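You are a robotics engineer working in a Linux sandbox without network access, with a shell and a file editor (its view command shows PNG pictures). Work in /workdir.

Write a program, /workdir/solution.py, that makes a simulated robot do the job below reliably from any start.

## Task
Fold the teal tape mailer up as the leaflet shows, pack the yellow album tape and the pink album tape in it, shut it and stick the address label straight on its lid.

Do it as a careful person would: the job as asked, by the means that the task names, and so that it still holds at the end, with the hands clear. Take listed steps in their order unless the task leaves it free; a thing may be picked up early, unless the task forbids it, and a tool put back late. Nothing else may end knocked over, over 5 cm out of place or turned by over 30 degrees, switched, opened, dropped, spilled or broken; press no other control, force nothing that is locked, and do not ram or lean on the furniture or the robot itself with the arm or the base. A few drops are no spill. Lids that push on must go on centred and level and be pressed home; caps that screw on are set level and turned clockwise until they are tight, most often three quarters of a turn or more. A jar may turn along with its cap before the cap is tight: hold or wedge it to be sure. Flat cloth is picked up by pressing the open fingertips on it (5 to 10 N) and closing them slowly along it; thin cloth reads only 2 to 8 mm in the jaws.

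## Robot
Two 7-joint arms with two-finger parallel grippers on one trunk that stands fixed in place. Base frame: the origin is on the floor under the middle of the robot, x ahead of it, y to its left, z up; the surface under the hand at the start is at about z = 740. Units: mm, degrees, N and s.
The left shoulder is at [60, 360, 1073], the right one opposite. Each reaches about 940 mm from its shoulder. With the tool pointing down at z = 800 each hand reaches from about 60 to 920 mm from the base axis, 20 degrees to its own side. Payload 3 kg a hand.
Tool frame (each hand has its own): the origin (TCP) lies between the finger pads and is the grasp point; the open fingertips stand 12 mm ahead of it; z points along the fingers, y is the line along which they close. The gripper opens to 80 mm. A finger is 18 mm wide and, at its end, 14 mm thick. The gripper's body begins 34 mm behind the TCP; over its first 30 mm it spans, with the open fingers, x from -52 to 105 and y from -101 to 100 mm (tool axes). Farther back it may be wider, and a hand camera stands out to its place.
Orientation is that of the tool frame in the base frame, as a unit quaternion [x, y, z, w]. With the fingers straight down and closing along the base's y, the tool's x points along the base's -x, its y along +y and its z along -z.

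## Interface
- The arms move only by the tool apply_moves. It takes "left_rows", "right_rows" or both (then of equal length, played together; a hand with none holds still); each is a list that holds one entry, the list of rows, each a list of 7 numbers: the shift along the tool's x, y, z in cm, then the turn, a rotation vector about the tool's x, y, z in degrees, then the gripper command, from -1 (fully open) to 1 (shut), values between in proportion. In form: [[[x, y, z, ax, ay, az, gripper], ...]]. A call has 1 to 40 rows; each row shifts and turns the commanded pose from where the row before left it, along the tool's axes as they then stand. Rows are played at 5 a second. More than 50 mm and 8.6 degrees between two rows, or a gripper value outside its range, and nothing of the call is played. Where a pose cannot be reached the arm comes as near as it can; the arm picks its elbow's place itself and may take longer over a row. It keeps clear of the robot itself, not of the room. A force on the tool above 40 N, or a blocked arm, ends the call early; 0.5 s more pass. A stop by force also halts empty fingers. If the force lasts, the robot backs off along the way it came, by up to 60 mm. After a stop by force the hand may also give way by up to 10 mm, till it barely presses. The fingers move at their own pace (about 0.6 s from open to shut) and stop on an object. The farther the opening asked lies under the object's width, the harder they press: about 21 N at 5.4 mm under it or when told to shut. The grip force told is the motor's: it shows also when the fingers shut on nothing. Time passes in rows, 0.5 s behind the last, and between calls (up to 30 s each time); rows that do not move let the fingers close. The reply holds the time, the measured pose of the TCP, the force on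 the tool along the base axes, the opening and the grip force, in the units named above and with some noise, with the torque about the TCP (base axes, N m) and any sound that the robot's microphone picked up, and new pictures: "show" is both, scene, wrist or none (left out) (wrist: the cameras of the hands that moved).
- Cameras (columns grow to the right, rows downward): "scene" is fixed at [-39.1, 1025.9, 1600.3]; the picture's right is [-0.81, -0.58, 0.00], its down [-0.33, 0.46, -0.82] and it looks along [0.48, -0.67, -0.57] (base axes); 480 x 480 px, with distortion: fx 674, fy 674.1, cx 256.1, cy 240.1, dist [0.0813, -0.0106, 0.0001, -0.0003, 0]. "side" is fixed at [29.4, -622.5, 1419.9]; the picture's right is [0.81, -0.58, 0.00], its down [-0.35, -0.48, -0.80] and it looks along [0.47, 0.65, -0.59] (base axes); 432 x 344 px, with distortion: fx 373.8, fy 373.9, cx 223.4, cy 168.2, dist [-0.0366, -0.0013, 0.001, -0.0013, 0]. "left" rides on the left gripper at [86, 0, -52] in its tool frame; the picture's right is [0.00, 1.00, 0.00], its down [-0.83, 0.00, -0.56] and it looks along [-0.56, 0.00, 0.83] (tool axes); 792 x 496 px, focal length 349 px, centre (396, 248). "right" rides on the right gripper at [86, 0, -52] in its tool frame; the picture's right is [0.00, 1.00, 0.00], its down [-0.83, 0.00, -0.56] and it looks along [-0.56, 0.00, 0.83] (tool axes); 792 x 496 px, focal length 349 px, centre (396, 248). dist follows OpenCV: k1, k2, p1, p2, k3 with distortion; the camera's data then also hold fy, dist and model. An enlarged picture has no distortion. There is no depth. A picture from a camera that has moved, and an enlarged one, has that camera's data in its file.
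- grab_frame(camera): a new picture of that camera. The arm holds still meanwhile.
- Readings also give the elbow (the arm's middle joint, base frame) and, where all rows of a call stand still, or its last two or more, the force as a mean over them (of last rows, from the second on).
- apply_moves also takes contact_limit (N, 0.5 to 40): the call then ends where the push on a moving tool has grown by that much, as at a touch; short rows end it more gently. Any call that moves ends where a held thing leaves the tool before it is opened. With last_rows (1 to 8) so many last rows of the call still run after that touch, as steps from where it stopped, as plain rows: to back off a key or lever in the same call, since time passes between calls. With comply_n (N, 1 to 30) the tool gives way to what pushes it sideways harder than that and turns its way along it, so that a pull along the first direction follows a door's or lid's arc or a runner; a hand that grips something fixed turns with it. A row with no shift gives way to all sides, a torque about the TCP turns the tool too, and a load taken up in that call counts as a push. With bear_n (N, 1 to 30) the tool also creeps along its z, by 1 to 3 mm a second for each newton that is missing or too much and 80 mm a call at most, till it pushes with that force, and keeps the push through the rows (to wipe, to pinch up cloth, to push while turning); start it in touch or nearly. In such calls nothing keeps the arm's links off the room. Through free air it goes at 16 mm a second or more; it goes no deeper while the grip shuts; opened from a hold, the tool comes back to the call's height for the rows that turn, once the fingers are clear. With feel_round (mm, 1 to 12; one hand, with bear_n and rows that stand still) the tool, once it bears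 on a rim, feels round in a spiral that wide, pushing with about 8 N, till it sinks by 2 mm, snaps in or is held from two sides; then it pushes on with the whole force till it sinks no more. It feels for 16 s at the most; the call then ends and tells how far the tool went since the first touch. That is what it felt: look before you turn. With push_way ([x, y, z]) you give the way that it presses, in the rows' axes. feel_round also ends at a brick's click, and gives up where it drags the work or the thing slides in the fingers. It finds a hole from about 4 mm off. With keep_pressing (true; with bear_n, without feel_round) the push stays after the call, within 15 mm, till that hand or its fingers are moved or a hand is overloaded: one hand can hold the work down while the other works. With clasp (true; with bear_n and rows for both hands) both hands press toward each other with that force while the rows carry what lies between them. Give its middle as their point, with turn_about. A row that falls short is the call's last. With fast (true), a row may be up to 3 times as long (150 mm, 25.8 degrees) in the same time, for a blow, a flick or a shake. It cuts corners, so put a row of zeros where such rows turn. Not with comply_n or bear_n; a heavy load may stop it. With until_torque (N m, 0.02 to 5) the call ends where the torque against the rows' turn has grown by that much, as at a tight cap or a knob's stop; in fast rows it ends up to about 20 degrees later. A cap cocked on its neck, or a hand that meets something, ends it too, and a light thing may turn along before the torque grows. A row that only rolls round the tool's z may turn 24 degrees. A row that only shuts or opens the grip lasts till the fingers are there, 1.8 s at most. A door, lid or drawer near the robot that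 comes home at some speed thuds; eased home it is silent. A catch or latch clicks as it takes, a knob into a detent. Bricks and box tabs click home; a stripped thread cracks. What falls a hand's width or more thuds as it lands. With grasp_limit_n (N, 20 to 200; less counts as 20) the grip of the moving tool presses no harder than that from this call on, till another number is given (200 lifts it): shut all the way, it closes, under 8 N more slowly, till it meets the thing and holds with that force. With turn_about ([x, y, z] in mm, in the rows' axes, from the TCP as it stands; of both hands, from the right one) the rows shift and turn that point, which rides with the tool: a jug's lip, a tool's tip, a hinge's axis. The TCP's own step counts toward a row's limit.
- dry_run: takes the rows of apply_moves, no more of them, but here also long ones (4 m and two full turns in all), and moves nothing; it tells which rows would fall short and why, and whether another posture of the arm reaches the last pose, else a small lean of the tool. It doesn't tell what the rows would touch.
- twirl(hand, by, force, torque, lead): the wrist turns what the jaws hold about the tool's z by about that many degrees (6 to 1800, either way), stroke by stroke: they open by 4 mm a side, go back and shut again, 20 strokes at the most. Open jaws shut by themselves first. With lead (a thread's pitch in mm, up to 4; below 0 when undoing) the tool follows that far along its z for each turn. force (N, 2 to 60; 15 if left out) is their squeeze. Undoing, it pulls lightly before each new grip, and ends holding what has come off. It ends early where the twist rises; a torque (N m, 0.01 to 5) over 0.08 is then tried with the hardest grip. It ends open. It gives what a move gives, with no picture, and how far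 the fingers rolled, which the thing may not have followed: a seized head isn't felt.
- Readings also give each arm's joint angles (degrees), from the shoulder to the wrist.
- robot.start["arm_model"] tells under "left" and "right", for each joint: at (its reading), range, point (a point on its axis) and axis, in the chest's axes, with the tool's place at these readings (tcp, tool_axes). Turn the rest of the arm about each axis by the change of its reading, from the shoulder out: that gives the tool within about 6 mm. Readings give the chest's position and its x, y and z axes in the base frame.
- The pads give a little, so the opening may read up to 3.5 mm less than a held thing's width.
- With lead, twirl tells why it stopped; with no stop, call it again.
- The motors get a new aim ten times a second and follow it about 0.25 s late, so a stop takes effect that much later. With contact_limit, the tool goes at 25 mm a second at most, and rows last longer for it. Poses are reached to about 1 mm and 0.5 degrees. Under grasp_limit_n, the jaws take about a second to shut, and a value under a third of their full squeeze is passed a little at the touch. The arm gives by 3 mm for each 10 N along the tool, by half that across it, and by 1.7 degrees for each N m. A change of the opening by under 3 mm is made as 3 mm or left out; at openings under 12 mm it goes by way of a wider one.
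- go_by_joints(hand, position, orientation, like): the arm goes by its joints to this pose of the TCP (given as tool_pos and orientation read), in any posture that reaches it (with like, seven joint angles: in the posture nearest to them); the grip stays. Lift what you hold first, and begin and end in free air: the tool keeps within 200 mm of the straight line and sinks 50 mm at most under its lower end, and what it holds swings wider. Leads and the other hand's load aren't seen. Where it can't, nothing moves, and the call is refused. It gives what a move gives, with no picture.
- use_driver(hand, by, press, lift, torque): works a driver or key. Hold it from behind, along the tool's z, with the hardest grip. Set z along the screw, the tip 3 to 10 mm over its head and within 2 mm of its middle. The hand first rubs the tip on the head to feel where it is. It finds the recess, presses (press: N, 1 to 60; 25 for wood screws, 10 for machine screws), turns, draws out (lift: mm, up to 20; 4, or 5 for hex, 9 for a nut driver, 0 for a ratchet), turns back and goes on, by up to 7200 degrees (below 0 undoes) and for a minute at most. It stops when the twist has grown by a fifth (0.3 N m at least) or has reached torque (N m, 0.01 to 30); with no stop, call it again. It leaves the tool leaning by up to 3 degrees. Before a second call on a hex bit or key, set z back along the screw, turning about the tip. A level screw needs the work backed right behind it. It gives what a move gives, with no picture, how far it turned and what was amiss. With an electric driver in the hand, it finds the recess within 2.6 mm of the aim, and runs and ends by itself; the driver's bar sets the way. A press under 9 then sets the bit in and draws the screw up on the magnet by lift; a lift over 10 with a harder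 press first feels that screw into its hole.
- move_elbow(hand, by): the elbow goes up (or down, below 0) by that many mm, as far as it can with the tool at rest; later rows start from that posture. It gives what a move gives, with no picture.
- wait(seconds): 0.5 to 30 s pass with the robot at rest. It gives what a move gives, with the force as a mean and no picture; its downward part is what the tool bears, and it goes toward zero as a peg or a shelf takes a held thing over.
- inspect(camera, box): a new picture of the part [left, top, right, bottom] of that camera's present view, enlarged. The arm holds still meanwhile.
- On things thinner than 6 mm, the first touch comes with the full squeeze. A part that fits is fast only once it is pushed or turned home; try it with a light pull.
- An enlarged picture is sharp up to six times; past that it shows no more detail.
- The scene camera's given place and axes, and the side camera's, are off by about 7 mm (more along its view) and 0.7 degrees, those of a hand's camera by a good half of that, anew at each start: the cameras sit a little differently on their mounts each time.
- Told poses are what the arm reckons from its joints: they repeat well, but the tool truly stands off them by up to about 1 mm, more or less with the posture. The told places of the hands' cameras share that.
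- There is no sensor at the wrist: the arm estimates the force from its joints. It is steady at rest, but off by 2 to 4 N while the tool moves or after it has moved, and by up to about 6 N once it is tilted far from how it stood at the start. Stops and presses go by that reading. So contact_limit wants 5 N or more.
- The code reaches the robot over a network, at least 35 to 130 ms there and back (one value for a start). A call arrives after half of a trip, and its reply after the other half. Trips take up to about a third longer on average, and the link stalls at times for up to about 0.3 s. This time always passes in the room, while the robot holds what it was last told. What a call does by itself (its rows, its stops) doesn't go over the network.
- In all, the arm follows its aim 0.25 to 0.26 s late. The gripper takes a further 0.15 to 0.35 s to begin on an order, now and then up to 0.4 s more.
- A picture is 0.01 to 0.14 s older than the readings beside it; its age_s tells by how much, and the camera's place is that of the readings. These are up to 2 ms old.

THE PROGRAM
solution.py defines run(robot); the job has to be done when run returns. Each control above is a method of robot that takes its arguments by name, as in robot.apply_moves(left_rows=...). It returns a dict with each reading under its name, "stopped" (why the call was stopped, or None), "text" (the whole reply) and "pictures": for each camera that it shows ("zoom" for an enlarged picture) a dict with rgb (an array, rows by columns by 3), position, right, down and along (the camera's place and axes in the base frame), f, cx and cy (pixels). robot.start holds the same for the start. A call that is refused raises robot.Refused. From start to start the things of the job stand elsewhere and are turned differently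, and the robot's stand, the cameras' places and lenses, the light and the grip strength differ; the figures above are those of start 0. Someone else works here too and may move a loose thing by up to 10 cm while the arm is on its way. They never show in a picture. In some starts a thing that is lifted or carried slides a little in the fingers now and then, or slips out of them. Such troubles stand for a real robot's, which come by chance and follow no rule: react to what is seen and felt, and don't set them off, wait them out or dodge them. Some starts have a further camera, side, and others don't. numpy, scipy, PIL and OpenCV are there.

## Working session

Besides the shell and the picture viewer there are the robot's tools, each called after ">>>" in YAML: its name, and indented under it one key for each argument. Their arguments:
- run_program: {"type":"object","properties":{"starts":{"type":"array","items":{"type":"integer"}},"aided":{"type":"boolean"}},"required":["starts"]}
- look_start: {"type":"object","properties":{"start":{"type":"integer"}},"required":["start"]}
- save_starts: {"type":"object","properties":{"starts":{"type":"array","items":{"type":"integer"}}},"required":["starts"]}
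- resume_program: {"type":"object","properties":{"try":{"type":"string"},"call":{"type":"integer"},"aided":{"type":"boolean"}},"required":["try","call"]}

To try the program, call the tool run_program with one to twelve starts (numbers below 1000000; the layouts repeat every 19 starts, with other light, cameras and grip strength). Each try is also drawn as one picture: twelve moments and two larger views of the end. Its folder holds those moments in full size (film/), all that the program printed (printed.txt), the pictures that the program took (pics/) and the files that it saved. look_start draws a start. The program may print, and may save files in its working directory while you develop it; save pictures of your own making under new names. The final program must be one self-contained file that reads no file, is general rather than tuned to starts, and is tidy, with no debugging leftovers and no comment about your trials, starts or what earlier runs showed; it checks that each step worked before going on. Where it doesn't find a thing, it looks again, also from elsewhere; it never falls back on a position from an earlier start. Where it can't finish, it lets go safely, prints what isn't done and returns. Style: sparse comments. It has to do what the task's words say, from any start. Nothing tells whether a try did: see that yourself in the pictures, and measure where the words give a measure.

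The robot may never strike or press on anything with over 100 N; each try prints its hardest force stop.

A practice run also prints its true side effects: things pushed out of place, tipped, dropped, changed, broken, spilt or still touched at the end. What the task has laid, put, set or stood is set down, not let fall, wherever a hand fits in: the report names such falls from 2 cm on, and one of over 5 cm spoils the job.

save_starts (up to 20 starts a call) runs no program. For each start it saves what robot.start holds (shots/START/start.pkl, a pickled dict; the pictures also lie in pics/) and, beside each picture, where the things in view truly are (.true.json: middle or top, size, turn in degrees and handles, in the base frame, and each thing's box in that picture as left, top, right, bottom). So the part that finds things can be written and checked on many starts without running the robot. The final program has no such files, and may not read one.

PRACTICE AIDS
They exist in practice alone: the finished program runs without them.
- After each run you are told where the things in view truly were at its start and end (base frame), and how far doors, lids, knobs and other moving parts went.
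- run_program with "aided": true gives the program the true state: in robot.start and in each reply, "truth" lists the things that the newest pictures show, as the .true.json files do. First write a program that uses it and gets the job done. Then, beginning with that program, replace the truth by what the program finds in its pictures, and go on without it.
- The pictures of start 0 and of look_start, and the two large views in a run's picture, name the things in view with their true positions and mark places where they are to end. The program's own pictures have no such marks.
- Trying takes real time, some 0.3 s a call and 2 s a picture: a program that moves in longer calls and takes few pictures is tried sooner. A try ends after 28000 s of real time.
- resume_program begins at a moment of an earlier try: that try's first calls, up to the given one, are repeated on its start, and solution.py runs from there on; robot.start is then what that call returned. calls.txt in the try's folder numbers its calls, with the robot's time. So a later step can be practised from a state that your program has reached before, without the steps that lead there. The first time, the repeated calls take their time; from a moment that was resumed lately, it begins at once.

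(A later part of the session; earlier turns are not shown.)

>>> resume_program:
  try: "058_start0"
  call: 217
  aided: true

```text
start 0: the program ran to its end; ended at 419 s after 12 calls; force stops 1, the hardest at 45 N; side effects: tape mailer lid is still touched; picture: runs/059_start0/film.png
truly, at the start (base frame, mm): teal tape mailer middle [568.0, 45.0, 741.0], turned -91.0 degrees; yellow album tape middle [468.0, -349.0, 783.0], turned -136.0 degrees; teal tape mailer inside top [572.0, 45.0, 743.0], turned -91.0 degrees; pink album tape middle [516.0, -400.0, 783.0], turned -136.0 degrees; address label middle [470.0, 382.0, 815.0], turned -85.0 degrees; teal tape mailer left wall top middle [572.0, 198.0, 741.0], turned to 0.0 degrees (shut 90.0, open 0.0); teal tape mailer left outer wall middle [571.0, 164.0, 741.0], turned to -0.0 degrees (shut 90.0, open 0.0); teal tape mailer left inner wall middle [573.0, 231.0, 741.0], turned to 0.0 degrees (shut 90.0, open 0.0); teal tape mailer left back ear middle [657.0, 153.0, 741.0], turned to 0.0 degrees (shut 90.0, open 0.0); teal tape mailer left front ear middle [485.0, 156.0, 741.0], turned to -0.0 degrees (shut 90.0, open 0.0); tape holder middle [492.0, -375.0, 751.0], turned -136.0 degrees; teal tape mailer left lid wing middle [744.0, 140.0, 741.0], turned to 0.0 degrees (shut 90.0, open 0.0); mailer leaflet middle [766.0, 390.0, 873.0], turned -88.0 degrees; teal tape mailer back wall middle [656.0, 43.0, 741.0], turned to -0.0 degrees (shut 90.0, open 0.0); label feeder middle [508.0, 385.0, 777.0], turned -85.0 degrees; teal tape mailer front wall middle [482.0, 47.0, 741.0], turned to 0.0 degrees (shut 90.0, open 0.0)
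truly, at the end (base frame, mm): teal tape mailer middle [478.0, 29.0, 741.0], turned -90.0 degrees; yellow album tape middle [475.0, 30.0, 751.0], turned -90.0 degrees; teal tape mailer inside top [482.0, 29.0, 743.0], turned -90.0 degrees; pink album tape middle [495.0, 30.0, 768.0], turned -91.0 degrees; address label middle [470.0, 382.0, 815.0], turned -85.0 degrees; teal tape mailer tuck flap middle [426.0, 29.0, 824.0], turned to 94.1 degrees (shut 90.0, open 0.0); teal tape mailer lid middle [485.0, 29.0, 826.0], turned to 64.8 degrees (shut 90.0, open 0.0); teal tape mailer front wall middle [421.0, 29.0, 772.0], turned to 89.1 degrees (shut 90.0, open 0.0); teal tape mailer right lid wing middle [475.0, -44.0, 806.0], turned to 100.0 degrees (shut 90.0, open 0.0); teal tape mailer right wall top middle [478.0, -56.0, 803.0], turned to 87.8 degrees (shut 90.0, open 0.0); teal tape mailer left lid wing middle [475.0, 105.0, 806.0], turned to 94.0 degrees (shut 90.0, open 0.0); teal tape mailer right front ear middle [446.0, -56.0, 771.0], turned to 89.5 degrees (shut 90.0, open 0.0); teal tape mailer right inner wall middle [478.0, -52.0, 773.0], turned to 91.5 degrees (shut 90.0, open 0.0); teal tape mailer left wall top middle [478.0, 114.0, 803.0], turned to 87.8 degrees (shut 90.0, open 0.0); teal tape mailer right outer wall middle [478.0, -59.0, 772.0], turned to 89.5 degrees (shut 90.0, open 0.0); teal tape mailer back wall middle [535.0, 29.0, 772.0], turned to 89.8 degrees (shut 90.0, open 0.0)
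truly, parts that move: teal tape mailer left wall top turns from 90 (shut) to 0 (open) degrees: 0 at the start, 0 to 89 on the way, 87.8 at the end; teal tape mailer left outer wall turns from 90 (shut) to 0 (open) degrees: -0 at the start, -0 to 90.4 on the way, 89.5 at the end; teal tape mailer left inner wall turns from 90 (shut) to 0 (open) degrees: 0 at the start, 0 to 91.5 on the way, 91.5 at the end; teal tape mailer left back ear turns from 90 (shut) to 0 (open) degrees: 0 at the start, 0 to 0 on the way, 0 at the end; teal tape mailer left front ear turns from 90 (shut) to 0 (open) degrees: -0 at the start, -0 to -0 on the way, -0 at the end; teal tape mailer left lid wing turns from 90 (shut) to 0 (open) degrees: 0 at the start, -6.1 to 164.3 on the way, 94 at the end; teal tape mailer back wall turns from 90 (shut) to 0 (open) degrees: -0 at the start, -0 to 91.3 on the way, 89.8 at the end; teal tape mailer front wall turns from 90 (shut) to 0 (open) degrees: 0 at the start, 0 to 89.6 on the way, 89.1 at the end
knee #218 t407 R(59.2,-13.0,172.5) F(0,-1,4) w0.0 L(-98.9,55.1,84.2) F(0,-0,2) w0.0 box(0,0,1) y0 t0 lid=-2 llw=94 lwt=88 rlw=100 rwt=88 tuck=101
k6 #219 t408 R(48.4,-13.2,172.1) F(0,-1,5) w0.0 box(0,0,1) y0 t0 lid=4 llw=94 lwt=88 rlw=100 rwt=88 tuck=101
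k12 #220 t408 R(36.8,-13.3,171.1) F(-0,-2,7) w0.0 box(0,0,1) y0 t0 lid=8 llw=94 lwt=88 rlw=100 rwt=88 tuck=101
k22 #221 t409 R(19.0,-13.2,166.5) F(-0,-1,9) w0.0 box(0,0,1) y0 t0 lid=17 llw=94 lwt=88 rlw=100 rwt=88 tuck=101
k33 #222 t411 R(-0.7,-13.3,158.0) F(-2,-3,9) w0.0 box(0,0,2) y0 t0 lid=28 llw=94 lwt=88 rlw=100 rwt=88 tuck=101
k44 #223 t412 R(-17.2,-13.3,143.1) F(-1,-1,2) w0.0 box(4,0,1) y0 t0 lid=42 llw=94 lwt=88 rlw=100 rwt=88 tuck=101
k54 #224 t413 R(-29.9,-13.4,129.7) F(-1,1,1) w0.0 box(4,0,1) y0 t0 lid=51 llw=94 lwt=88 rlw=100 rwt=88 tuck=100
guide #225 t414 L(-61.0,55.6,84.7) F(-1,-0,2) w0.0 box(5,0,1) y0 t0 lid=51 llw=94 lwt=88 rlw=100 rwt=88 tuck=106
k60 #226 t415 R(-36.1,-14.1,119.1) F(0,0,1) w0.0 L(-60.8,55.9,84.8) F(-1,0,3) w0.0 box(6,0,1) y0 t0 lid=58 llw=94 lwt=88 rlw=100 rwt=88 tuck=104
k67 #227 t416 R(-39.1,-12.5,114.1) F(5,-0,16) w0.0 L(-61.5,55.9,84.5) F(-3,0,3) w0.0 box(6,0,2) y0 t0 lid=60 llw=94 lwt=88 rlw=100 rwt=88 tuck=101
gone #228 t418 L(-103.7,149.4,138.7) F(-0,-2,1) w0.0 box(6,0,2) y0 t0 fw=86 lid=61 llw=94 lwt=88 rlw=100 rwt=88 tuck=97
FAILED stopped in row 3 (right hand): the force on the tool passed its limit at 45 N (the readings are from after the stop); the commanded pose is now the measured one
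fail #229 t419 L(-104.1,150.0,138.6) F(1,0,1) w0.0 R(-37.4,-12.4,110.3) F(-1,1,1) w0.0 box(9,0,1) y0 t0 lid=65 llw=94 lwt=88 rlw=100 rwt=88 tuck=94
```

```bash
cd /workdir; ls; cat main.py; cat dev.py
```

```text
an22.pkl
an22.py
an22b.py
an22c.py
card.py
dev.py
e1.py
exp.py
exp_page.py
exp_s1.py
fast.py
geo.py
kin.py
lay.py
lib0.py
main.py
mk.py
mock.py
mont.py
pics
runs
s1.py
s2.py
s3.py
s4.py
s5.py
s6.py
s7.py
shots
solution.py
start0
t1.py
t2.py
t3.py
t4.py
t5.py
t6.py
t7.py
t8.py
util.py
v
import numpy as np
import cv2
from scipy.spatial.transform import Rotation

X, Y, Z = np.eye(3)
DOWN = np.diag([-1.0, 1.0, -1.0])
SIDE = {'left': 1, 'right': -1}
OTHER = {'left': 'right', 'right': 'left'}


def vec(*v):
    return np.array(v, float)


def rot(axis, deg):
    return Rotation.from_rotvec(np.asarray(axis, float) * np.radians(deg)).as_matrix()


def sin(deg):
    return np.sin(np.radians(deg))


def cos(deg):
    return np.cos(np.radians(deg))


class Failed(Exception):
    pass


class Frame:
    """A frame on the table: u points away from the robot, v to the left (to the right if side is -1)."""

    def __init__(self, origin, yaw, side=1):
        self.origin, self.yaw, self.side = np.array(origin, float), yaw, side
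        self.axes = rot(Z, yaw) * [1, side, 1]

    def of(self, hand):
        return Frame(self.origin, self.yaw, SIDE[hand])

    def at(self, u, v, z):
        return self.origin + self.axes @ vec(u, v, z)

    def dir(self, u, v, z):
        return self.axes @ vec(u, v, z)

    def local(self, p):
        return (np.asarray(p, float) - self.origin) @ self.axes

    def tool(self, camera, back=0.0, out=0.0):
        """Fingers down with the camera turned from the front towards +v, leaning towards +u and +v."""
        lean = rot(Y, back) @ rot(X, -self.side * out)
        return rot(Z, self.yaw) @ lean @ rot(Z, -self.side * camera) @ DOWN


def to(p=None, M=None, w=None, speed=220, rest=0):
    return p, M, w, speed, rest


def tip(p, M, w=None, speed=220, rest=0):
    """Waypoint that puts the point midway between the fingertips at p."""
    return to(p - 12 * M[:, 2], M, w, speed, rest)


def across(M, way):
    """The closing direction of the jaws, signed to agree with way."""
    return M[:, 1] * np.sign(M[:, 1] @ way)


class Arms:
    def __init__(self, robot):
        self.robot, self.last = robot, robot.start
        self.aim = {h: self.pose(h) for h in SIDE}
        self.gap = {h: float(np.clip(robot.start[h + '_width'], 0, 80)) for h in SIDE}

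    def pose(self, hand):
        return (np.array(self.last[hand + '_tool_pos'], float),
                Rotation.from_quat(self.last[hand + '_orientation']).as_matrix())

    def width(self, hand):
        return self.last[hand + '_width']

    def force(self, hand):
        return np.array(self.last.get(hand + '_mean force', self.last[hand + '_force']), float)

    def rows(self, hand, way):
        (p, M), gap, rows = self.aim[hand], self.gap[hand], []
        for q, N, w, speed, rest in way:
            q, N, gap = p if q is None else q, M if N is None else N, gap if w is None else w
            turn = Rotation.from_matrix(M.T @ N).as_rotvec(degrees=True)
            n = max(1, int(np.ceil(max(np.linalg.norm(q - p) * 5 / speed, np.linalg.norm(turn) / 8.4) - 1e-6)))
            for _ in range(n):
                rows.append([*(M.T @ (q - p) / n / 10), *(turn / n), 1 - gap / 40])
                M = M @ rot(turn, 1 / n)
            rows += [[0] * 6 + [1 - gap / 40]] * rest
            p = q
        self.aim[hand], self.gap[hand] = (p, M), gap
        return [[float(v) for v in row] for row in rows]

    def go(self, ways, **options):
        """Plays waypoints for one or both hands. Returns False if a touch ended the move early."""
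        rows = {h: self.rows(h, way) for h, way in ways.items()}
        n = max(map(len, rows.values()))
        for r in rows.values():
            r += [[0.0] * 6 + r[-1][6:]] * (n - len(r))
        for i in range(0, n, 40):
            self.last = self.robot.apply_moves(**{h + '_rows': [r[i:i + 40]] for h, r in rows.items()}, **options)
            short = 'out of reach' in self.last['text']
            if self.last['stopped'] or short:
                for h in SIDE if self.last['stopped'] else rows:
                    self.aim[h] = self.pose(h)
                if short or 'contact_limit' not in options:
                    raise Failed(self.last['stopped'] or next(t for t in self.last['text'].split('\n') if 'out of reach' in t))
                return False
        return True

    def wait(self, seconds):
        self.last = self.robot.wait(seconds=seconds)


def press(f, u, v, M, w, z, depth):
    """Waypoints that set the fingertips gently on a surface at height z and press depth mm into it."""
    return [tip(f.at(u, v, z + 9), M, w, rest=1), tip(f.at(u, v, z - 2), M, speed=14),
            tip(f.at(u, v, z - depth), M, speed=25)]


class Job:
    def __init__(self, robot):
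        self.robot, self.arms = robot, Arms(robot)
        self.go = self.arms.go
        self.box = None

# ---- dev shim
import pickle, base64
class Counted:
    def __init__(s, r, n=0): s.r=r; s.n=n; s.start=r.start; s.Refused=r.Refused; s.truth=r.start.get('truth',[])
    def __getattr__(s, k):
        f=getattr(s.r,k)
        def g(**kw):
            o=f(**kw); s.n+=1
            if isinstance(o,dict) and o.get('truth'): s.truth=o['truth']
            return o
        return g
ABBR={'front wall':'fw','back wall':'bw','lid':'lid','tuck flap':'tuck'}
def _tr(self):
    o=[]
    for t in self.robot.truth:
        n=t['name'].replace('teal tape mailer','').strip()
        if 'now' in t:
            if abs(t['now'])>=1.5 and not (getattr(self,'quiet','') and n.startswith(self.quiet) and abs(t['now']-90)<2): o.append(f"{ABBR.get(n) or ''.join(w[0] for w in n.split())}={t['now']:.0f}")
        elif n=='' and self.box is not None:
            c=self.box.local(t['centre']); o.insert(0,f"box({c[0]:.0f},{c[1]:.0f},{c[2]:.0f}) y{t['yaw']+90-self.box.yaw:.0f} t{t['tilt']}")
    return ' '.join(o[:1]+sorted(o[1:]))
def _tell(self,tag,*hands):
    a=self.arms; r=a.last; f=self.box or Frame((0,0,740),0); o=[]
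    for h in hands:
        p,M=a.pose(h); q=f.local(p+M@vec(0,0,12)); F=f.axes.T@a.force(h)
        o.append(f"{h[0].upper()}({q[0]:.1f},{q[1]:.1f},{q[2]:.1f}) F({F[0]:.0f},{F[1]:.0f},{F[2]:.0f}) w{a.width(h)}")
    snd=[l for l in r['text'].split('\n') if any(k in l for k in('sound','click','thud'))]
    print(f"{tag} #{self.robot.n} t{r['clock']:.0f}",*o,_tr(self),*snd)
def _true(self,name):
    return next((t for t in self.robot.truth if t['name']==name),None)
def _truebox(self):
    t=_true(self,'teal tape mailer'); self.box=Frame((*t['centre'][:2],740),t['yaw']+90)
def _mark(self,name):
    st={k:v for k,v in self.__dict__.items() if k not in('robot','arms','go')}
    enc=lambda v:('F',v.origin,v.yaw,v.side) if isinstance(v,Frame) else v
    pickle.dump(dict(n=self.robot.n,aim=self.arms.aim,gap=self.arms.gap,st={k:enc(v) for k,v in st.items()}),open(f'ck_{name}.pkl','wb'))
    print(f'[ck {name} #{self.robot.n}]')
def _snap(self,*cams):
    for c in cams: self.robot.grab_frame(camera=c)
def _zoom(self,cam,centre=None,size=300):
    c=self.robot.start['pictures'].get(cam) or self.cams[cam]; P=self.box.at(*(centre or (0,0,50)))
    d=P-np.array(c['position']); z=d@np.array(c['along']); x=c['cx']+c['f']*(d@np.array(c['right']))/z; y=c['cy']+c['f']*(d@np.array(c['down']))/z
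    r=size/2*c['f']/z; W,H=c['size'] if 'size' in c else c['rgb'].shape[1::-1]
    self.robot.inspect(camera=cam,box=[int(max(0,x-r)),int(max(0,y-r)),int(min(W,x+r)),int(min(H,y+r))])
Job.tell=_tell; Job.true=_true; Job.truebox=_truebox; Job.mark=_mark; Job.snap=_snap; Job.zoom=_zoom
def begin(robot):
    ck=pickle.loads(base64.b64decode(CK)) if CK else None
    robot.start.setdefault('pictures',{})
    j=Job(Counted(robot,ck['n'] if ck else 0))
    if ck:
        j.arms.aim,j.arms.gap=ck['aim'],ck['gap']
        for k,v in ck['st'].items(): setattr(j,k,Frame(*v[1:]) if isinstance(v,tuple) and len(v)==4 and isinstance(v[0],str) and v[0]=='F' else v)
    else:
        j.cams={k:{**{q:c[q] for q in('position','right','down','along','f','cx','cy')},'size':c['rgb'].shape[1::-1]} for k,c in robot.start['pictures'].items() if k in('scene','side')}
    return j
def run(robot):
    j=begin(robot)
    try: experiment(j)
    except Failed as e:
        print('FAILED',e); j.tell('fail','left','right')
```

```bash
cd /workdir; for f in s1 s2 s3 s4; do echo "#### $f"; cat $f.py; done
```

```text
#### s1
def raise_front(j,A):
    B=OTHER[A]; a,b=j.box.of(A),j.box.of(B)
    MA,MB=a.tool(0,back=30),b.tool(90)
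    j.go({A:[tip(a.at(100,22,40),MA,80)]+press(a,100,22,MA,80,7.3,8),B:[tip(b.at(-140,25,120),b.tool(60),0),tip(b.at(-140,25,30),MB)]})
    j.tell('hold',A)
    j.go({B:press(b,-138,25,MB,0,0,1)+[tip(b.at(-128,25,-0.5),MB,speed=12)]}); j.tell('push',B)
    def edge(t,r,v): return b.at(56.5-r*cos(t),v,r*sin(t))
    for t,s,l in ((3,12,0),(10,40,0),(20,60,-6),(30,60,-12)):
        M=b.tool(90,l)
        j.go({B:[tip(edge(t,170.5-t/20,25)-14*across(M,b.dir(1,0,0)),M,speed=s)]}); j.tell(f'a{t}',B)
    j.arms.wait(2)
    def pad(p,lean,w,d=0,**k):
        M=b.tool(90,lean); return tip(p+across(M,b.dir(1,0,0))*w/2+d*M[:,2],M,w,**k)
    j.go({B:[tip(b.at(-140,25,60),b.tool(90,-12),speed=100),pad(b.at(-132,60,45),-15,44),pad(b.at(-130,60,7),-15,44,speed=80)]}); j.tell('hop',B)
    j.mark('hop')
    j.go({B:[pad(b.at(-114,60,7),-15,44,speed=30)]}); j.tell('under',B)
    for t,l in ((12,-18),(22,-24),(32,-30),(40,-35)):
        j.go({B:[pad(edge(t,172,60),l,44,10,speed=60)]}); j.tell(f's{t}',B)
    j.go({B:[pad(edge(40,172,60),-35,40,24,speed=40),pad(edge(40,172,60),-35,20,24),pad(edge(40,171,60),-35,0,24,speed=15,rest=3)]}); j.tell('pinch',A,B)
    j.zoom('side',size=450)
    j.mark('pinch')



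def wall(b,t,lean,w=None,up=38,low=0,v=60,out=0,**k):
    M=b.tool(90,lean,out); r=113-low; return tip(b.at(56.5-r*cos(t),v,1.4+r*sin(t))+up*b.dir(sin(lean),0,cos(lean)),M,w,**k)
def grip(w): return to(w=w)
def stand_front(j,A):
    B=OTHER[A]; a,b=j.box.of(A),j.box.of(B)
    j.go({B:[wall(b,t,l,up=40,speed=80) for t,l in ((22,-25),(12,-12),(6,0))]}); j.tell('W',A,B)
    j.go({B:[wall(b,0,0,up=25,speed=12)]},contact_limit=6); j.tell('touch',A,B)
    p,M=j.arms.pose(B); j.up=b.local(p)[2]-12-1.4+1 if 'MOCK' not in globals() else 38; print(j.up)
    MA=a.tool(0,30)
    j.go({A:[tip(a.at(105,22,40),MA),tip(a.at(60,140,150),a.tool(30))],B:[wall(b,0,0,up=j.up+2)]}); j.tell('free',A,B)
def slide(j,B,goal):
    j.box=goal
    j.go({B:[wall(goal.of(B),0,0,up=j.up+2,speed=90),wall(goal.of(B),0,0,up=j.up)]}); j.tell('slid',B)
def page(j,A):
    B=OTHER[A]; a,b=j.box.of(A),j.box.of(B); MA=a.tool(20,15); up=j.up
    j.go({A:[tip(a.at(150,60,120),MA,50),tip(a.at(240,35,50),MA)]+press(a,240,35,MA,50,7.3,7)}); j.tell('lid',A,B)
    j.mark('lid')
    for t,l in ((10,0),(25,0),(40,0),(55,-5),(70,-10),(85,-18),(100,-22)):
        j.go({B:[wall(b,t,l,up=up,speed=90)]}); j.tell(f'T{t}',B)
    j.go({B:[wall(b,100,-22,up=up,low=5,speed=20)]}); j.tell('load',B)
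    j.go({A:[tip(a.at(245,45,40),MA),tip(a.at(215,110,170),MA),tip(a.at(50,280,280),a.tool(45))]}); j.tell('off',B)
    for t,l in ((112,-5),(125,10),(138,22)):
        j.go({B:[wall(b,t-7,l-8,up=up,low=4,speed=90),wall(b,t,l,up=up,low=3,speed=90)]}); j.tell(f'T{t}',B)
    j.arms.wait(5); j.zoom('side',size=450)
    j.mark('over')
    for t,l,lo in ((120,0,0),(100,-20,0),(80,-30,0),(60,-30,0),(40,-22,0),(20,-10,0),(4,0,0)):
        j.go({B:[wall(b,t,l,up=up,low=lo,speed=120)]}); j.tell(f'T{t}',B)
    j.go({B:[wall(b,0,0,up=up,speed=15)]}); j.tell('T0',B)
    j.zoom('side',size=450)
    j.mark('turned')
#### s2
def poke(p,n,M,w=0,**k):
    """fingertips of the shut hand touching the plane through p from behind, n = way of the push"""
    reach=9*abs(M[:,0]@n)+(14+w/2)*abs(M[:,1]@n)
    return tip(p-n*reach,M,w,**k)
def ear(a,s,e,M,r=30,z=38,wall=90,**k):
    up=a.dir(-s*cos(wall),0,sin(wall)); inn=a.dir(s*sin(wall),0,cos(wall)); v=a.dir(0,1,0)
    d=v*cos(e)+inn*sin(e); n=inn*cos(e)-v*sin(e)
    return poke(a.at(-s*56.5,84,1.4)+up*z+d*r-1.4*n,n,M,**k)
def ears(j,A):
    B=OTHER[A]; a,b=j.box.of(A),j.box.of(B)
    M=a.tool(0,0,20)
    for h in SIDE:
        j.arms.last=j.robot.move_elbow(hand=h,by=-170); print(h,j.arms.last[h+'_joint angles'],j.arms.last.get(h+'_elbow'))
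    j.go({B:[grip(12),wall(b,0,0,up=j.up+3,out=20),to(w=0,rest=3)]}); j.up+=3
    j.go({A:[tip(a.at(-85,130,130),M,0),tip(a.at(-80,115,40),M)]}); j.tell('fe',A,B)
    for e in (10,45,90,135):
        j.go({A:[ear(a,1,e,M,speed=70)]}); j.tell(f'fe{e}',A,B)
    j.arms.wait(2); j.zoom('scene',size=400)
    M1=a.tool(45,-30,15)
    j.go({A:[tip(a.at(-15,85,45),M),tip(a.at(0,130,70),M),tip(a.at(50,165,50),M1),tip(a.at(100,160,36),M1),tip(a.at(96,128,36),M1,speed=100)]}); j.tell('be',A,B)
    j.zoom('scene',size=400)
    j.mark('be')
    for e,wl,M in ((5,72,a.tool(45,-22,18)),(40,80,a.tool(40,-15,20)),(90,85,a.tool(15,-12,20)),(135,80,a.tool(0,-10,20))):
        j.go({A:[ear(a,-1,e,M,wall=wl,speed=70)]}); j.tell(f'be{e}',A,B)
    j.arms.wait(2); j.zoom('scene',size=400)
    j.go({A:[tip(a.at(10,85,45),M),tip(a.at(0,130,70),M),tip(a.at(0,175,50),a.tool(0))],B:[wall(b,0,-25,up=j.up,out=20,speed=30)]}); j.tell('ears',A,B)
    j.zoom('scene',size=400)
    print([(j.arms.last[h+'_joint angles'],j.arms.last.get(h+'_elbow')) for h in SIDE])
    j.mark('ears')
LIKE=[-35,69,72,132,-85,63,40]
def joints(j,h,p,M):
    a=j.arms; a.last=j.robot.go_by_joints(hand=h,position=[float(x) for x in p],orientation=[float(x) for x in Rotation.from_matrix(M).as_quat()],like=LIKE)
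    a.aim[h]=(p,M); print(h,a.last[h+'_joint angles'])
def finger(a,p,M,w,which,**k):
    """which=+1: pad of the outer finger at p; -1: pad of the inner finger at p"""
    return tip(p-which*w/2*across(M,a.dir(0,1,0)),M,w,**k)
def lift(j,A,dv=0):
    B=OTHER[A]; a,b=j.box.of(A),j.box.of(B); M=a.tool(0,0,4); w=70
    def edge(t,r): return a.at(0,88+dv+r*cos(t),r*sin(t))
    j.go({A:[finger(a,a.at(0,223,30),M,w,1),finger(a,a.at(0,223,9),M,w,1,rest=1),finger(a,a.at(0,223,-0.5),M,w,1,speed=14),finger(a,edge(0,125)-.5*Z,M,w,1,speed=14)],
          B:[wall(b,0,-25,up=j.up-3,out=20,speed=30)]}); j.tell('push',A,B)
    for t,s,r in ((4,12,124.5),(12,30,124),(25,60,123),(40,60,122),(55,60,120)):
        j.go({A:[finger(a,edge(t,r),M,w,1,speed=s)]}); j.tell(f'l{t}',A,B)
    j.zoom('scene',size=400)
    j.mark('lifted')
def tilted(a,t,u,v,n): return a.at(56.5+(u-56.5)*cos(t)+n*sin(t),v,1.4+(56.5-u)*sin(t)+n*cos(t))
def lift(j,A,t=35):
    B=OTHER[A]; a,b=j.box.of(A),j.box.of(B)
    def peg(th,out,d=18,r=112,**k):
        M=a.tool(10,-25,out); P=tilted(a,t,-52,88+r*cos(th),r*sin(th)); n=tilted(a,t,0,-sin(th),cos(th))-tilted(a,t,0,0,0)
        n-=M[:,2]*(n@M[:,2]); n/=np.linalg.norm(n)
        return poke(P+d*M[:,2]-2*n,n,M,**k)
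    M=a.tool(10,-25,0)
    j.go({A:[tip(a.at(-90,200,90),M,0)],B:[wall(b,tt,tt-25,up=j.up,out=20,speed=70) for tt in (t/2,t)]}); j.tell('tilt',A,B)
    j.go({A:[peg(-5,0,-15),peg(-4,0,speed=80)]}); j.tell('under',A,B)
    for th,o in ((10,0),(25,5),(45,15),(65,20),(80,20),(92,20),(102,20)):
        j.go({A:[peg(th,o,speed=70)]}); j.tell(f'l{th}',A,B)
    j.zoom('scene',size=450)
    j.go({A:[peg(70,20),peg(45,15),peg(40,15,-20)]}); j.tell('rel',A,B)
    j.go({A:[tip(a.at(-60,205,110),a.tool(0,0,10))],B:[wall(b,tt,tt-25,up=j.up-3*(tt==0),out=20,speed=70) for tt in (t/2,3,0)]}); j.tell('flat',A,B)
    j.mark('lifted')
def roll(j,A):
    B=OTHER[A]; a,b=j.box.of(A),j.box.of(B)
    def inner(v,z,w,out,**k):
        M=a.tool(0,0,out); return tip(a.at(0,v,z)+(w/2+7)*across(M,a.dir(0,1,0)),M,w,**k)
    j.go({A:[inner(205,100,0,10),inner(195,68,0,10),inner(160,88,0,10,speed=100)]}); j.tell('r60',A,B)
    j.go({A:[inner(125,96,0,10,speed=80)]}); j.tell('r78',A,B)
    j.go({A:[inner(100,96,36,10,speed=60)]}); j.tell('r90',A,B)
    j.go({B:[wall(b,0,0,up=j.up-3,out=20,speed=40)]}); j.tell('up',A,B)
    j.mark('r90')
    for v,z,w,o in ((77,96,36,10),(63,85,36,10),(52,68,36,8),(47,47,39,4),(57,33,27,0)):
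        j.go({A:[inner(v,z,w,o,speed=60)]}); j.tell(f'v{v}',A,B)
    j.zoom('scene',size=400)
    j.mark('down')
    M=a.tool(0)
    j.go({A:[tip(a.at(0,84.7,28),M,16,speed=30),to(w=0,rest=4)]}); j.tell('sq',A,B)
    j.zoom("scene",size=400)
    j.mark('rolled')
def upright(j,A):
    B=OTHER[A]; a=j.box.of(A); M=a.tool(0,-5,10)
    def on(t,dz,**k): return tip(a.at(56.5+50*cos(t)-43*sin(t)-6,95,1.4+50*sin(t)+43*cos(t)+dz),M,0,**k)
    j.go({A:[tip(a.at(-10,150,130),M),tip(a.at(30,100,100),M),on(63,8),on(63,-1,speed=40),on(75,-1,speed=40)]}); j.tell('b75',A,B)
    j.go({A:[on(90,0,speed=40)]}); j.tell('b90',A,B)
    j.go({A:[on(90,30),tip(a.at(0,150,130),M)]}); j.tell('bfree',A,B)
#### s3
def back_ear(j,h):
    a=j.box.of(h); M=a.tool(0,0,20); M1=a.tool(35,-20,30)
    j.go({h:[tip(a.at(20,130,110),M1,0),tip(a.at(55,145,62),M1),tip(a.at(98,147,52),M1),tip(a.at(102,129,38),M1,speed=100)]}); j.tell('be',h)
    for e,wl,N in ((5,72,a.tool(35,-18,28)),(40,80,a.tool(30,-15,22)),(90,85,a.tool(15,-12,20)),(138,80,a.tool(0,-10,20))):
        j.go({h:[ear(a,-1,e,N,wall=wl,speed=70)]}); j.tell(f'be{e}',h)
    j.arms.wait(3)
    j.go({h:[tip(a.at(10,85,45),M),tip(a.at(0,110,90),M)]}); j.tell('bef',h)
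def front_ear(j,h,e1=140):
    a=j.box.of(h); M=a.tool(0,0,20)
    j.go({h:[tip(a.at(-85,130,110),M,0),tip(a.at(-80,119,40),M)]})
    for e in (10,45,90,e1):
        j.go({h:[ear(a,1,e,M,r=35 if e<100 else 30,speed=70)]}); j.tell(f'fe{e}',h)
    j.arms.wait(3)
    j.go({h:[tip(a.at(-15,85,45),M),tip(a.at(0,110,90),M)]}); j.tell('fef',h)
def hold(j,h,t=0,lean=0,w=None,dz=0,**k):
    return wall(j.box.of(h),t,lean,w,up=j.up+dz,v=j.v,out=j.out,**k)
def lift(j,A,t=35):
    B=OTHER[A]; a,b=j.box.of(A),j.box.of(B)
    def peg(th,out,d=18,r=112,**k):
        M=a.tool(10,-25,out); P=tilted(a,t,-52,88+r*cos(th),r*sin(th)); n=tilted(a,t,0,-sin(th),cos(th))-tilted(a,t,0,0,0)
        n-=M[:,2]*(n@M[:,2]); n/=np.linalg.norm(n)
        return poke(P+d*M[:,2]-2*n,n,M,**k)
    M=a.tool(10,-25,0)
    j.go({A:[tip(a.at(-90,200,90),M,0)],B:[hold(j,B,0,-25,speed=70)]+[hold(j,B,tt,tt-25,speed=70) for tt in (t/2,t)]}); j.tell('tilt',A,B)
    j.go({A:[peg(-5,0,-15),peg(-4,0,speed=80)]})
    j.go({A:[peg(th,o,speed=70) for th,o in ((10,0),(25,5),(45,15),(65,20),(80,20),(92,20),(102,20))]}); j.tell('l',A,B)
    j.arms.wait(2)
    j.go({A:[peg(70,20),peg(45,15),peg(40,15,-20)]})
    j.go({A:[tip(a.at(-60,205,110),a.tool(0,0,10))],B:[hold(j,B,tt,tt-25,dz=-3*(tt==0),speed=70) for tt in (t/2,3,0)]}); j.tell('flat',A,B)
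def outer(a,p,M,w,**k): return tip(p-(w/2+7)*across(M,a.dir(1,1,0)),M,w,**k)
def back_ear(j,h):
    a=j.box.of(h); M=a.tool(0,0,20); N=a.tool(50,-15,35)
    j.go({h:[outer(a,a.at(30,140,120),N,80),outer(a,a.at(55,145,62),N,80),outer(a,a.at(100,146,56),N,80),outer(a,a.at(100,130,32),N,80,speed=100)]}); j.tell('be',h)
    j.go({h:[outer(a,a.at(u,v,z),N,w,speed=70) for u,v,z,w in ((72,130,32,80),(52,127,32,80),(36,120,33,70),(26,110,34,60))]}); j.tell('be1',h)
    j.go({h:[outer(a,a.at(26,130,45),N,60),outer(a,a.at(22,145,85),N,60),tip(a.at(35,155,85),a.tool(0,-10,20),0),tip(a.at(44,150,42),a.tool(0,-10,20))]}); j.tell('beo',h)
    for e,wl,N in ((45,80,a.tool(0,-12,20)),(90,82,a.tool(0,-12,20)),(140,78,a.tool(0,-10,20))):
        j.go({h:[ear(a,-1,e,N,wall=wl,speed=70)]}); j.tell(f'be{e}',h)
    j.arms.wait(3)
    j.go({h:[tip(a.at(10,85,45),M),tip(a.at(0,110,90),M)]}); j.tell('bef',h)
def upright(j,B):
    A=OTHER[B]; b=j.box.of(B); M=b.tool(90,0,20)
    j.go({B:[tip(b.at(60,170,190),M,0),tip(b.at(150,160,150),M),tip(b.at(150,108,122),M),tip(b.at(100,108,122),M,speed=100)],A:[hold(j,A,0,-5,speed=50)]}); j.tell('u100',A,B)
    for u in (70,55):
        j.go({B:[tip(b.at(u,108,122),M,speed=60)]}); j.tell(f'u{u}',A,B)
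    for l in (0,3,5):
        j.go({A:[hold(j,A,0,l,speed=10)]}); j.tell(f'lean{l}',A,B)
    j.go({B:[tip(b.at(85,110,122),M,speed=60),tip(b.at(85,170,150),M),tip(b.at(0,200,150),b.tool(0,0,10))]}); j.tell('held',A,B)
def roll(j,A,u=0):
    B=OTHER[A]; a=j.box.of(A)
    def inner(v,z,w,out,**k):
        M=a.tool(0,0,out); return tip(a.at(u,v,z)+(w/2+7)*across(M,a.dir(0,1,0)),M,w,**k)
    j.go({A:[inner(205,100,0,10),inner(195,68,0,10),inner(160,88,0,10,speed=100),inner(125,96,0,10,speed=80),inner(100,96,36,10,speed=60)]}); j.tell('r90',A,B)
    for v,z,w,o in ((77,96,36,10),(63,85,36,10),(52,68,36,8),(47,47,39,4),(52,39,33,2),(57,33,27,0)):
        j.go({A:[inner(v,z,w,o,speed=40)]}); j.tell(f'v{v}',A,B)
    j.mark('down')
    M=a.tool(0)
    j.go({A:[tip(a.at(u,84.7,28),M,16,speed=20)]}); j.tell('sq16',A,B)
    j.snap(A)
    j.go({A:[to(w=0,rest=4)]}); j.tell('sq',A,B)
    j.snap(A)
    j.mark('rolled')

def upright(j,B):
    A=OTHER[B]; b=j.box.of(B); M=b.tool(0)
    def at(t,r=203,**k): return tip(b.at(65.5+r*cos(t),30,1.4+r*sin(t)),M,0,**k)
    j.go({B:[tip(b.at(0,120,260),M,0),at(65,275),at(50,240),at(50)]+[at(t,speed=150) for t in (60,70,80,90)],A:[hold(j,A,0,-8,speed=50)]}); j.tell('u90',A,B)
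    j.go({B:[at(t,speed=100) for t in (96,103)]}); j.tell('u103',A,B)
    for l in (0,4,7):
        j.go({A:[hold(j,A,0,l,speed=10)]}); j.tell(f'lean{l}',A)
    j.go({B:[at(85),at(80,260),tip(b.at(0,150,260),M),tip(b.at(0,200,150),b.tool(0,0,10))]}); j.tell('held',A,B)
    j.arms.wait(4); j.tell('held',A,B)
#### s4
def anchor(j,h,up=23,v=69,out=22,lean=-3):
    a=j.box.of(h); j.up,j.v,j.out=up,v,out
    j.go({h:[tip(a.at(-56.5,v+30,110),a.tool(90,0,out),24),hold(j,h,dz=45),hold(j,h,lean=lean,speed=80),to(w=0,rest=3)]}); j.tell('pinch',h)
def leave(j,h):
    b=j.box.of(h)
    j.go({h:[grip(18),to(rest=1),to(j.arms.aim[h][0]-65*j.arms.aim[h][1][:,2]),tip(b.at(-70,130,120),b.tool(0,0,20),0)]}); j.tell('left',h)
def lift(j,A,t=35,sag=25):
    B=OTHER[A]; a,b=j.box.of(A),j.box.of(B)
    def peg(th,out,d=18,r=112,**k):
        M=a.tool(10,-25,out); P=tilted(a,t,-52,88+r*cos(th),r*sin(th)); n=tilted(a,t,0,-sin(th),cos(th))-tilted(a,t,0,0,0)
        n-=M[:,2]*(n@M[:,2]); n/=np.linalg.norm(n)
        return poke(P+d*M[:,2]-2*n,n,M,**k)
    M=a.tool(10,-25,0)
    j.go({A:[tip(a.at(-90,200,90),M,0)],B:[hold(j,B,0,-sag,speed=70)]+[hold(j,B,tt,tt-sag,speed=70) for tt in (t/2,t)]}); j.tell('tilt',A,B)
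    j.go({A:[peg(-5,0,-15),peg(-4,0,speed=80)]})
    for th,o in ((10,0),(25,5),(45,15),(65,20),(80,20),(92,20),(100,20)):
        j.go({A:[peg(th,o,speed=70)]}); j.tell(f'l{th}',A)
    j.arms.wait(2)
    j.go({A:[peg(70,20),peg(45,15),peg(40,15,-20)]})
    j.go({A:[tip(a.at(-60,205,110),a.tool(0,0,10))],B:[hold(j,B,tt,tt-sag,dz=-2*(tt==0),speed=70) for tt in (t/2,3,0)]}); j.tell('flat',A,B)
def roll(j,A,u=0):
    B=OTHER[A]; a=j.box.of(A); M=a.tool(0)
    def inner(v,z,w,out,**k):
        M=a.tool(0,0,out); return tip(a.at(u,v,z)+(w/2+7)*across(M,a.dir(0,1,0)),M,w,**k)
    j.go({A:[inner(205,100,0,10),inner(195,68,0,10),inner(160,88,0,10,speed=100),inner(125,108,0,5,speed=80),inner(97,114,30,0,speed=60),inner(71,110,54,0,speed=60)]}); j.tell('r90',A)
    for v,z,w,o in ((51,92,54,0),(37,68,54,0),(33,47,52,0),(41,33,44,0),(52,26,33,0)):
        j.go({A:[inner(v,z,w,o,speed=50)]}); j.tell(f'v{v}',A)
    j.go({A:[tip(a.at(u,83,26),M,18,speed=20)]}); j.tell('sq18',A)
    j.go({A:[tip(a.at(u,85,29),M,0,speed=8,rest=2)]}); j.tell('sq',A)
    if j.arms.width(A)>12: return
    j.go({B:[hold(j,B,0,-1,dz=-1,speed=10)]})
    j.go({A:[grip(14),tip(a.at(u,85,21),M,speed=30),to(w=0,rest=3),tip(a.at(u,85,15),M,speed=10,rest=3)]}); j.tell('press',A)
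    j.go({A:[grip(20),tip(a.at(u,85,10),M,speed=10,rest=4)]}); j.tell('home',A)
    j.go({A:[tip(a.at(u,85,90),M,speed=80)]}); j.tell('up',A)
```

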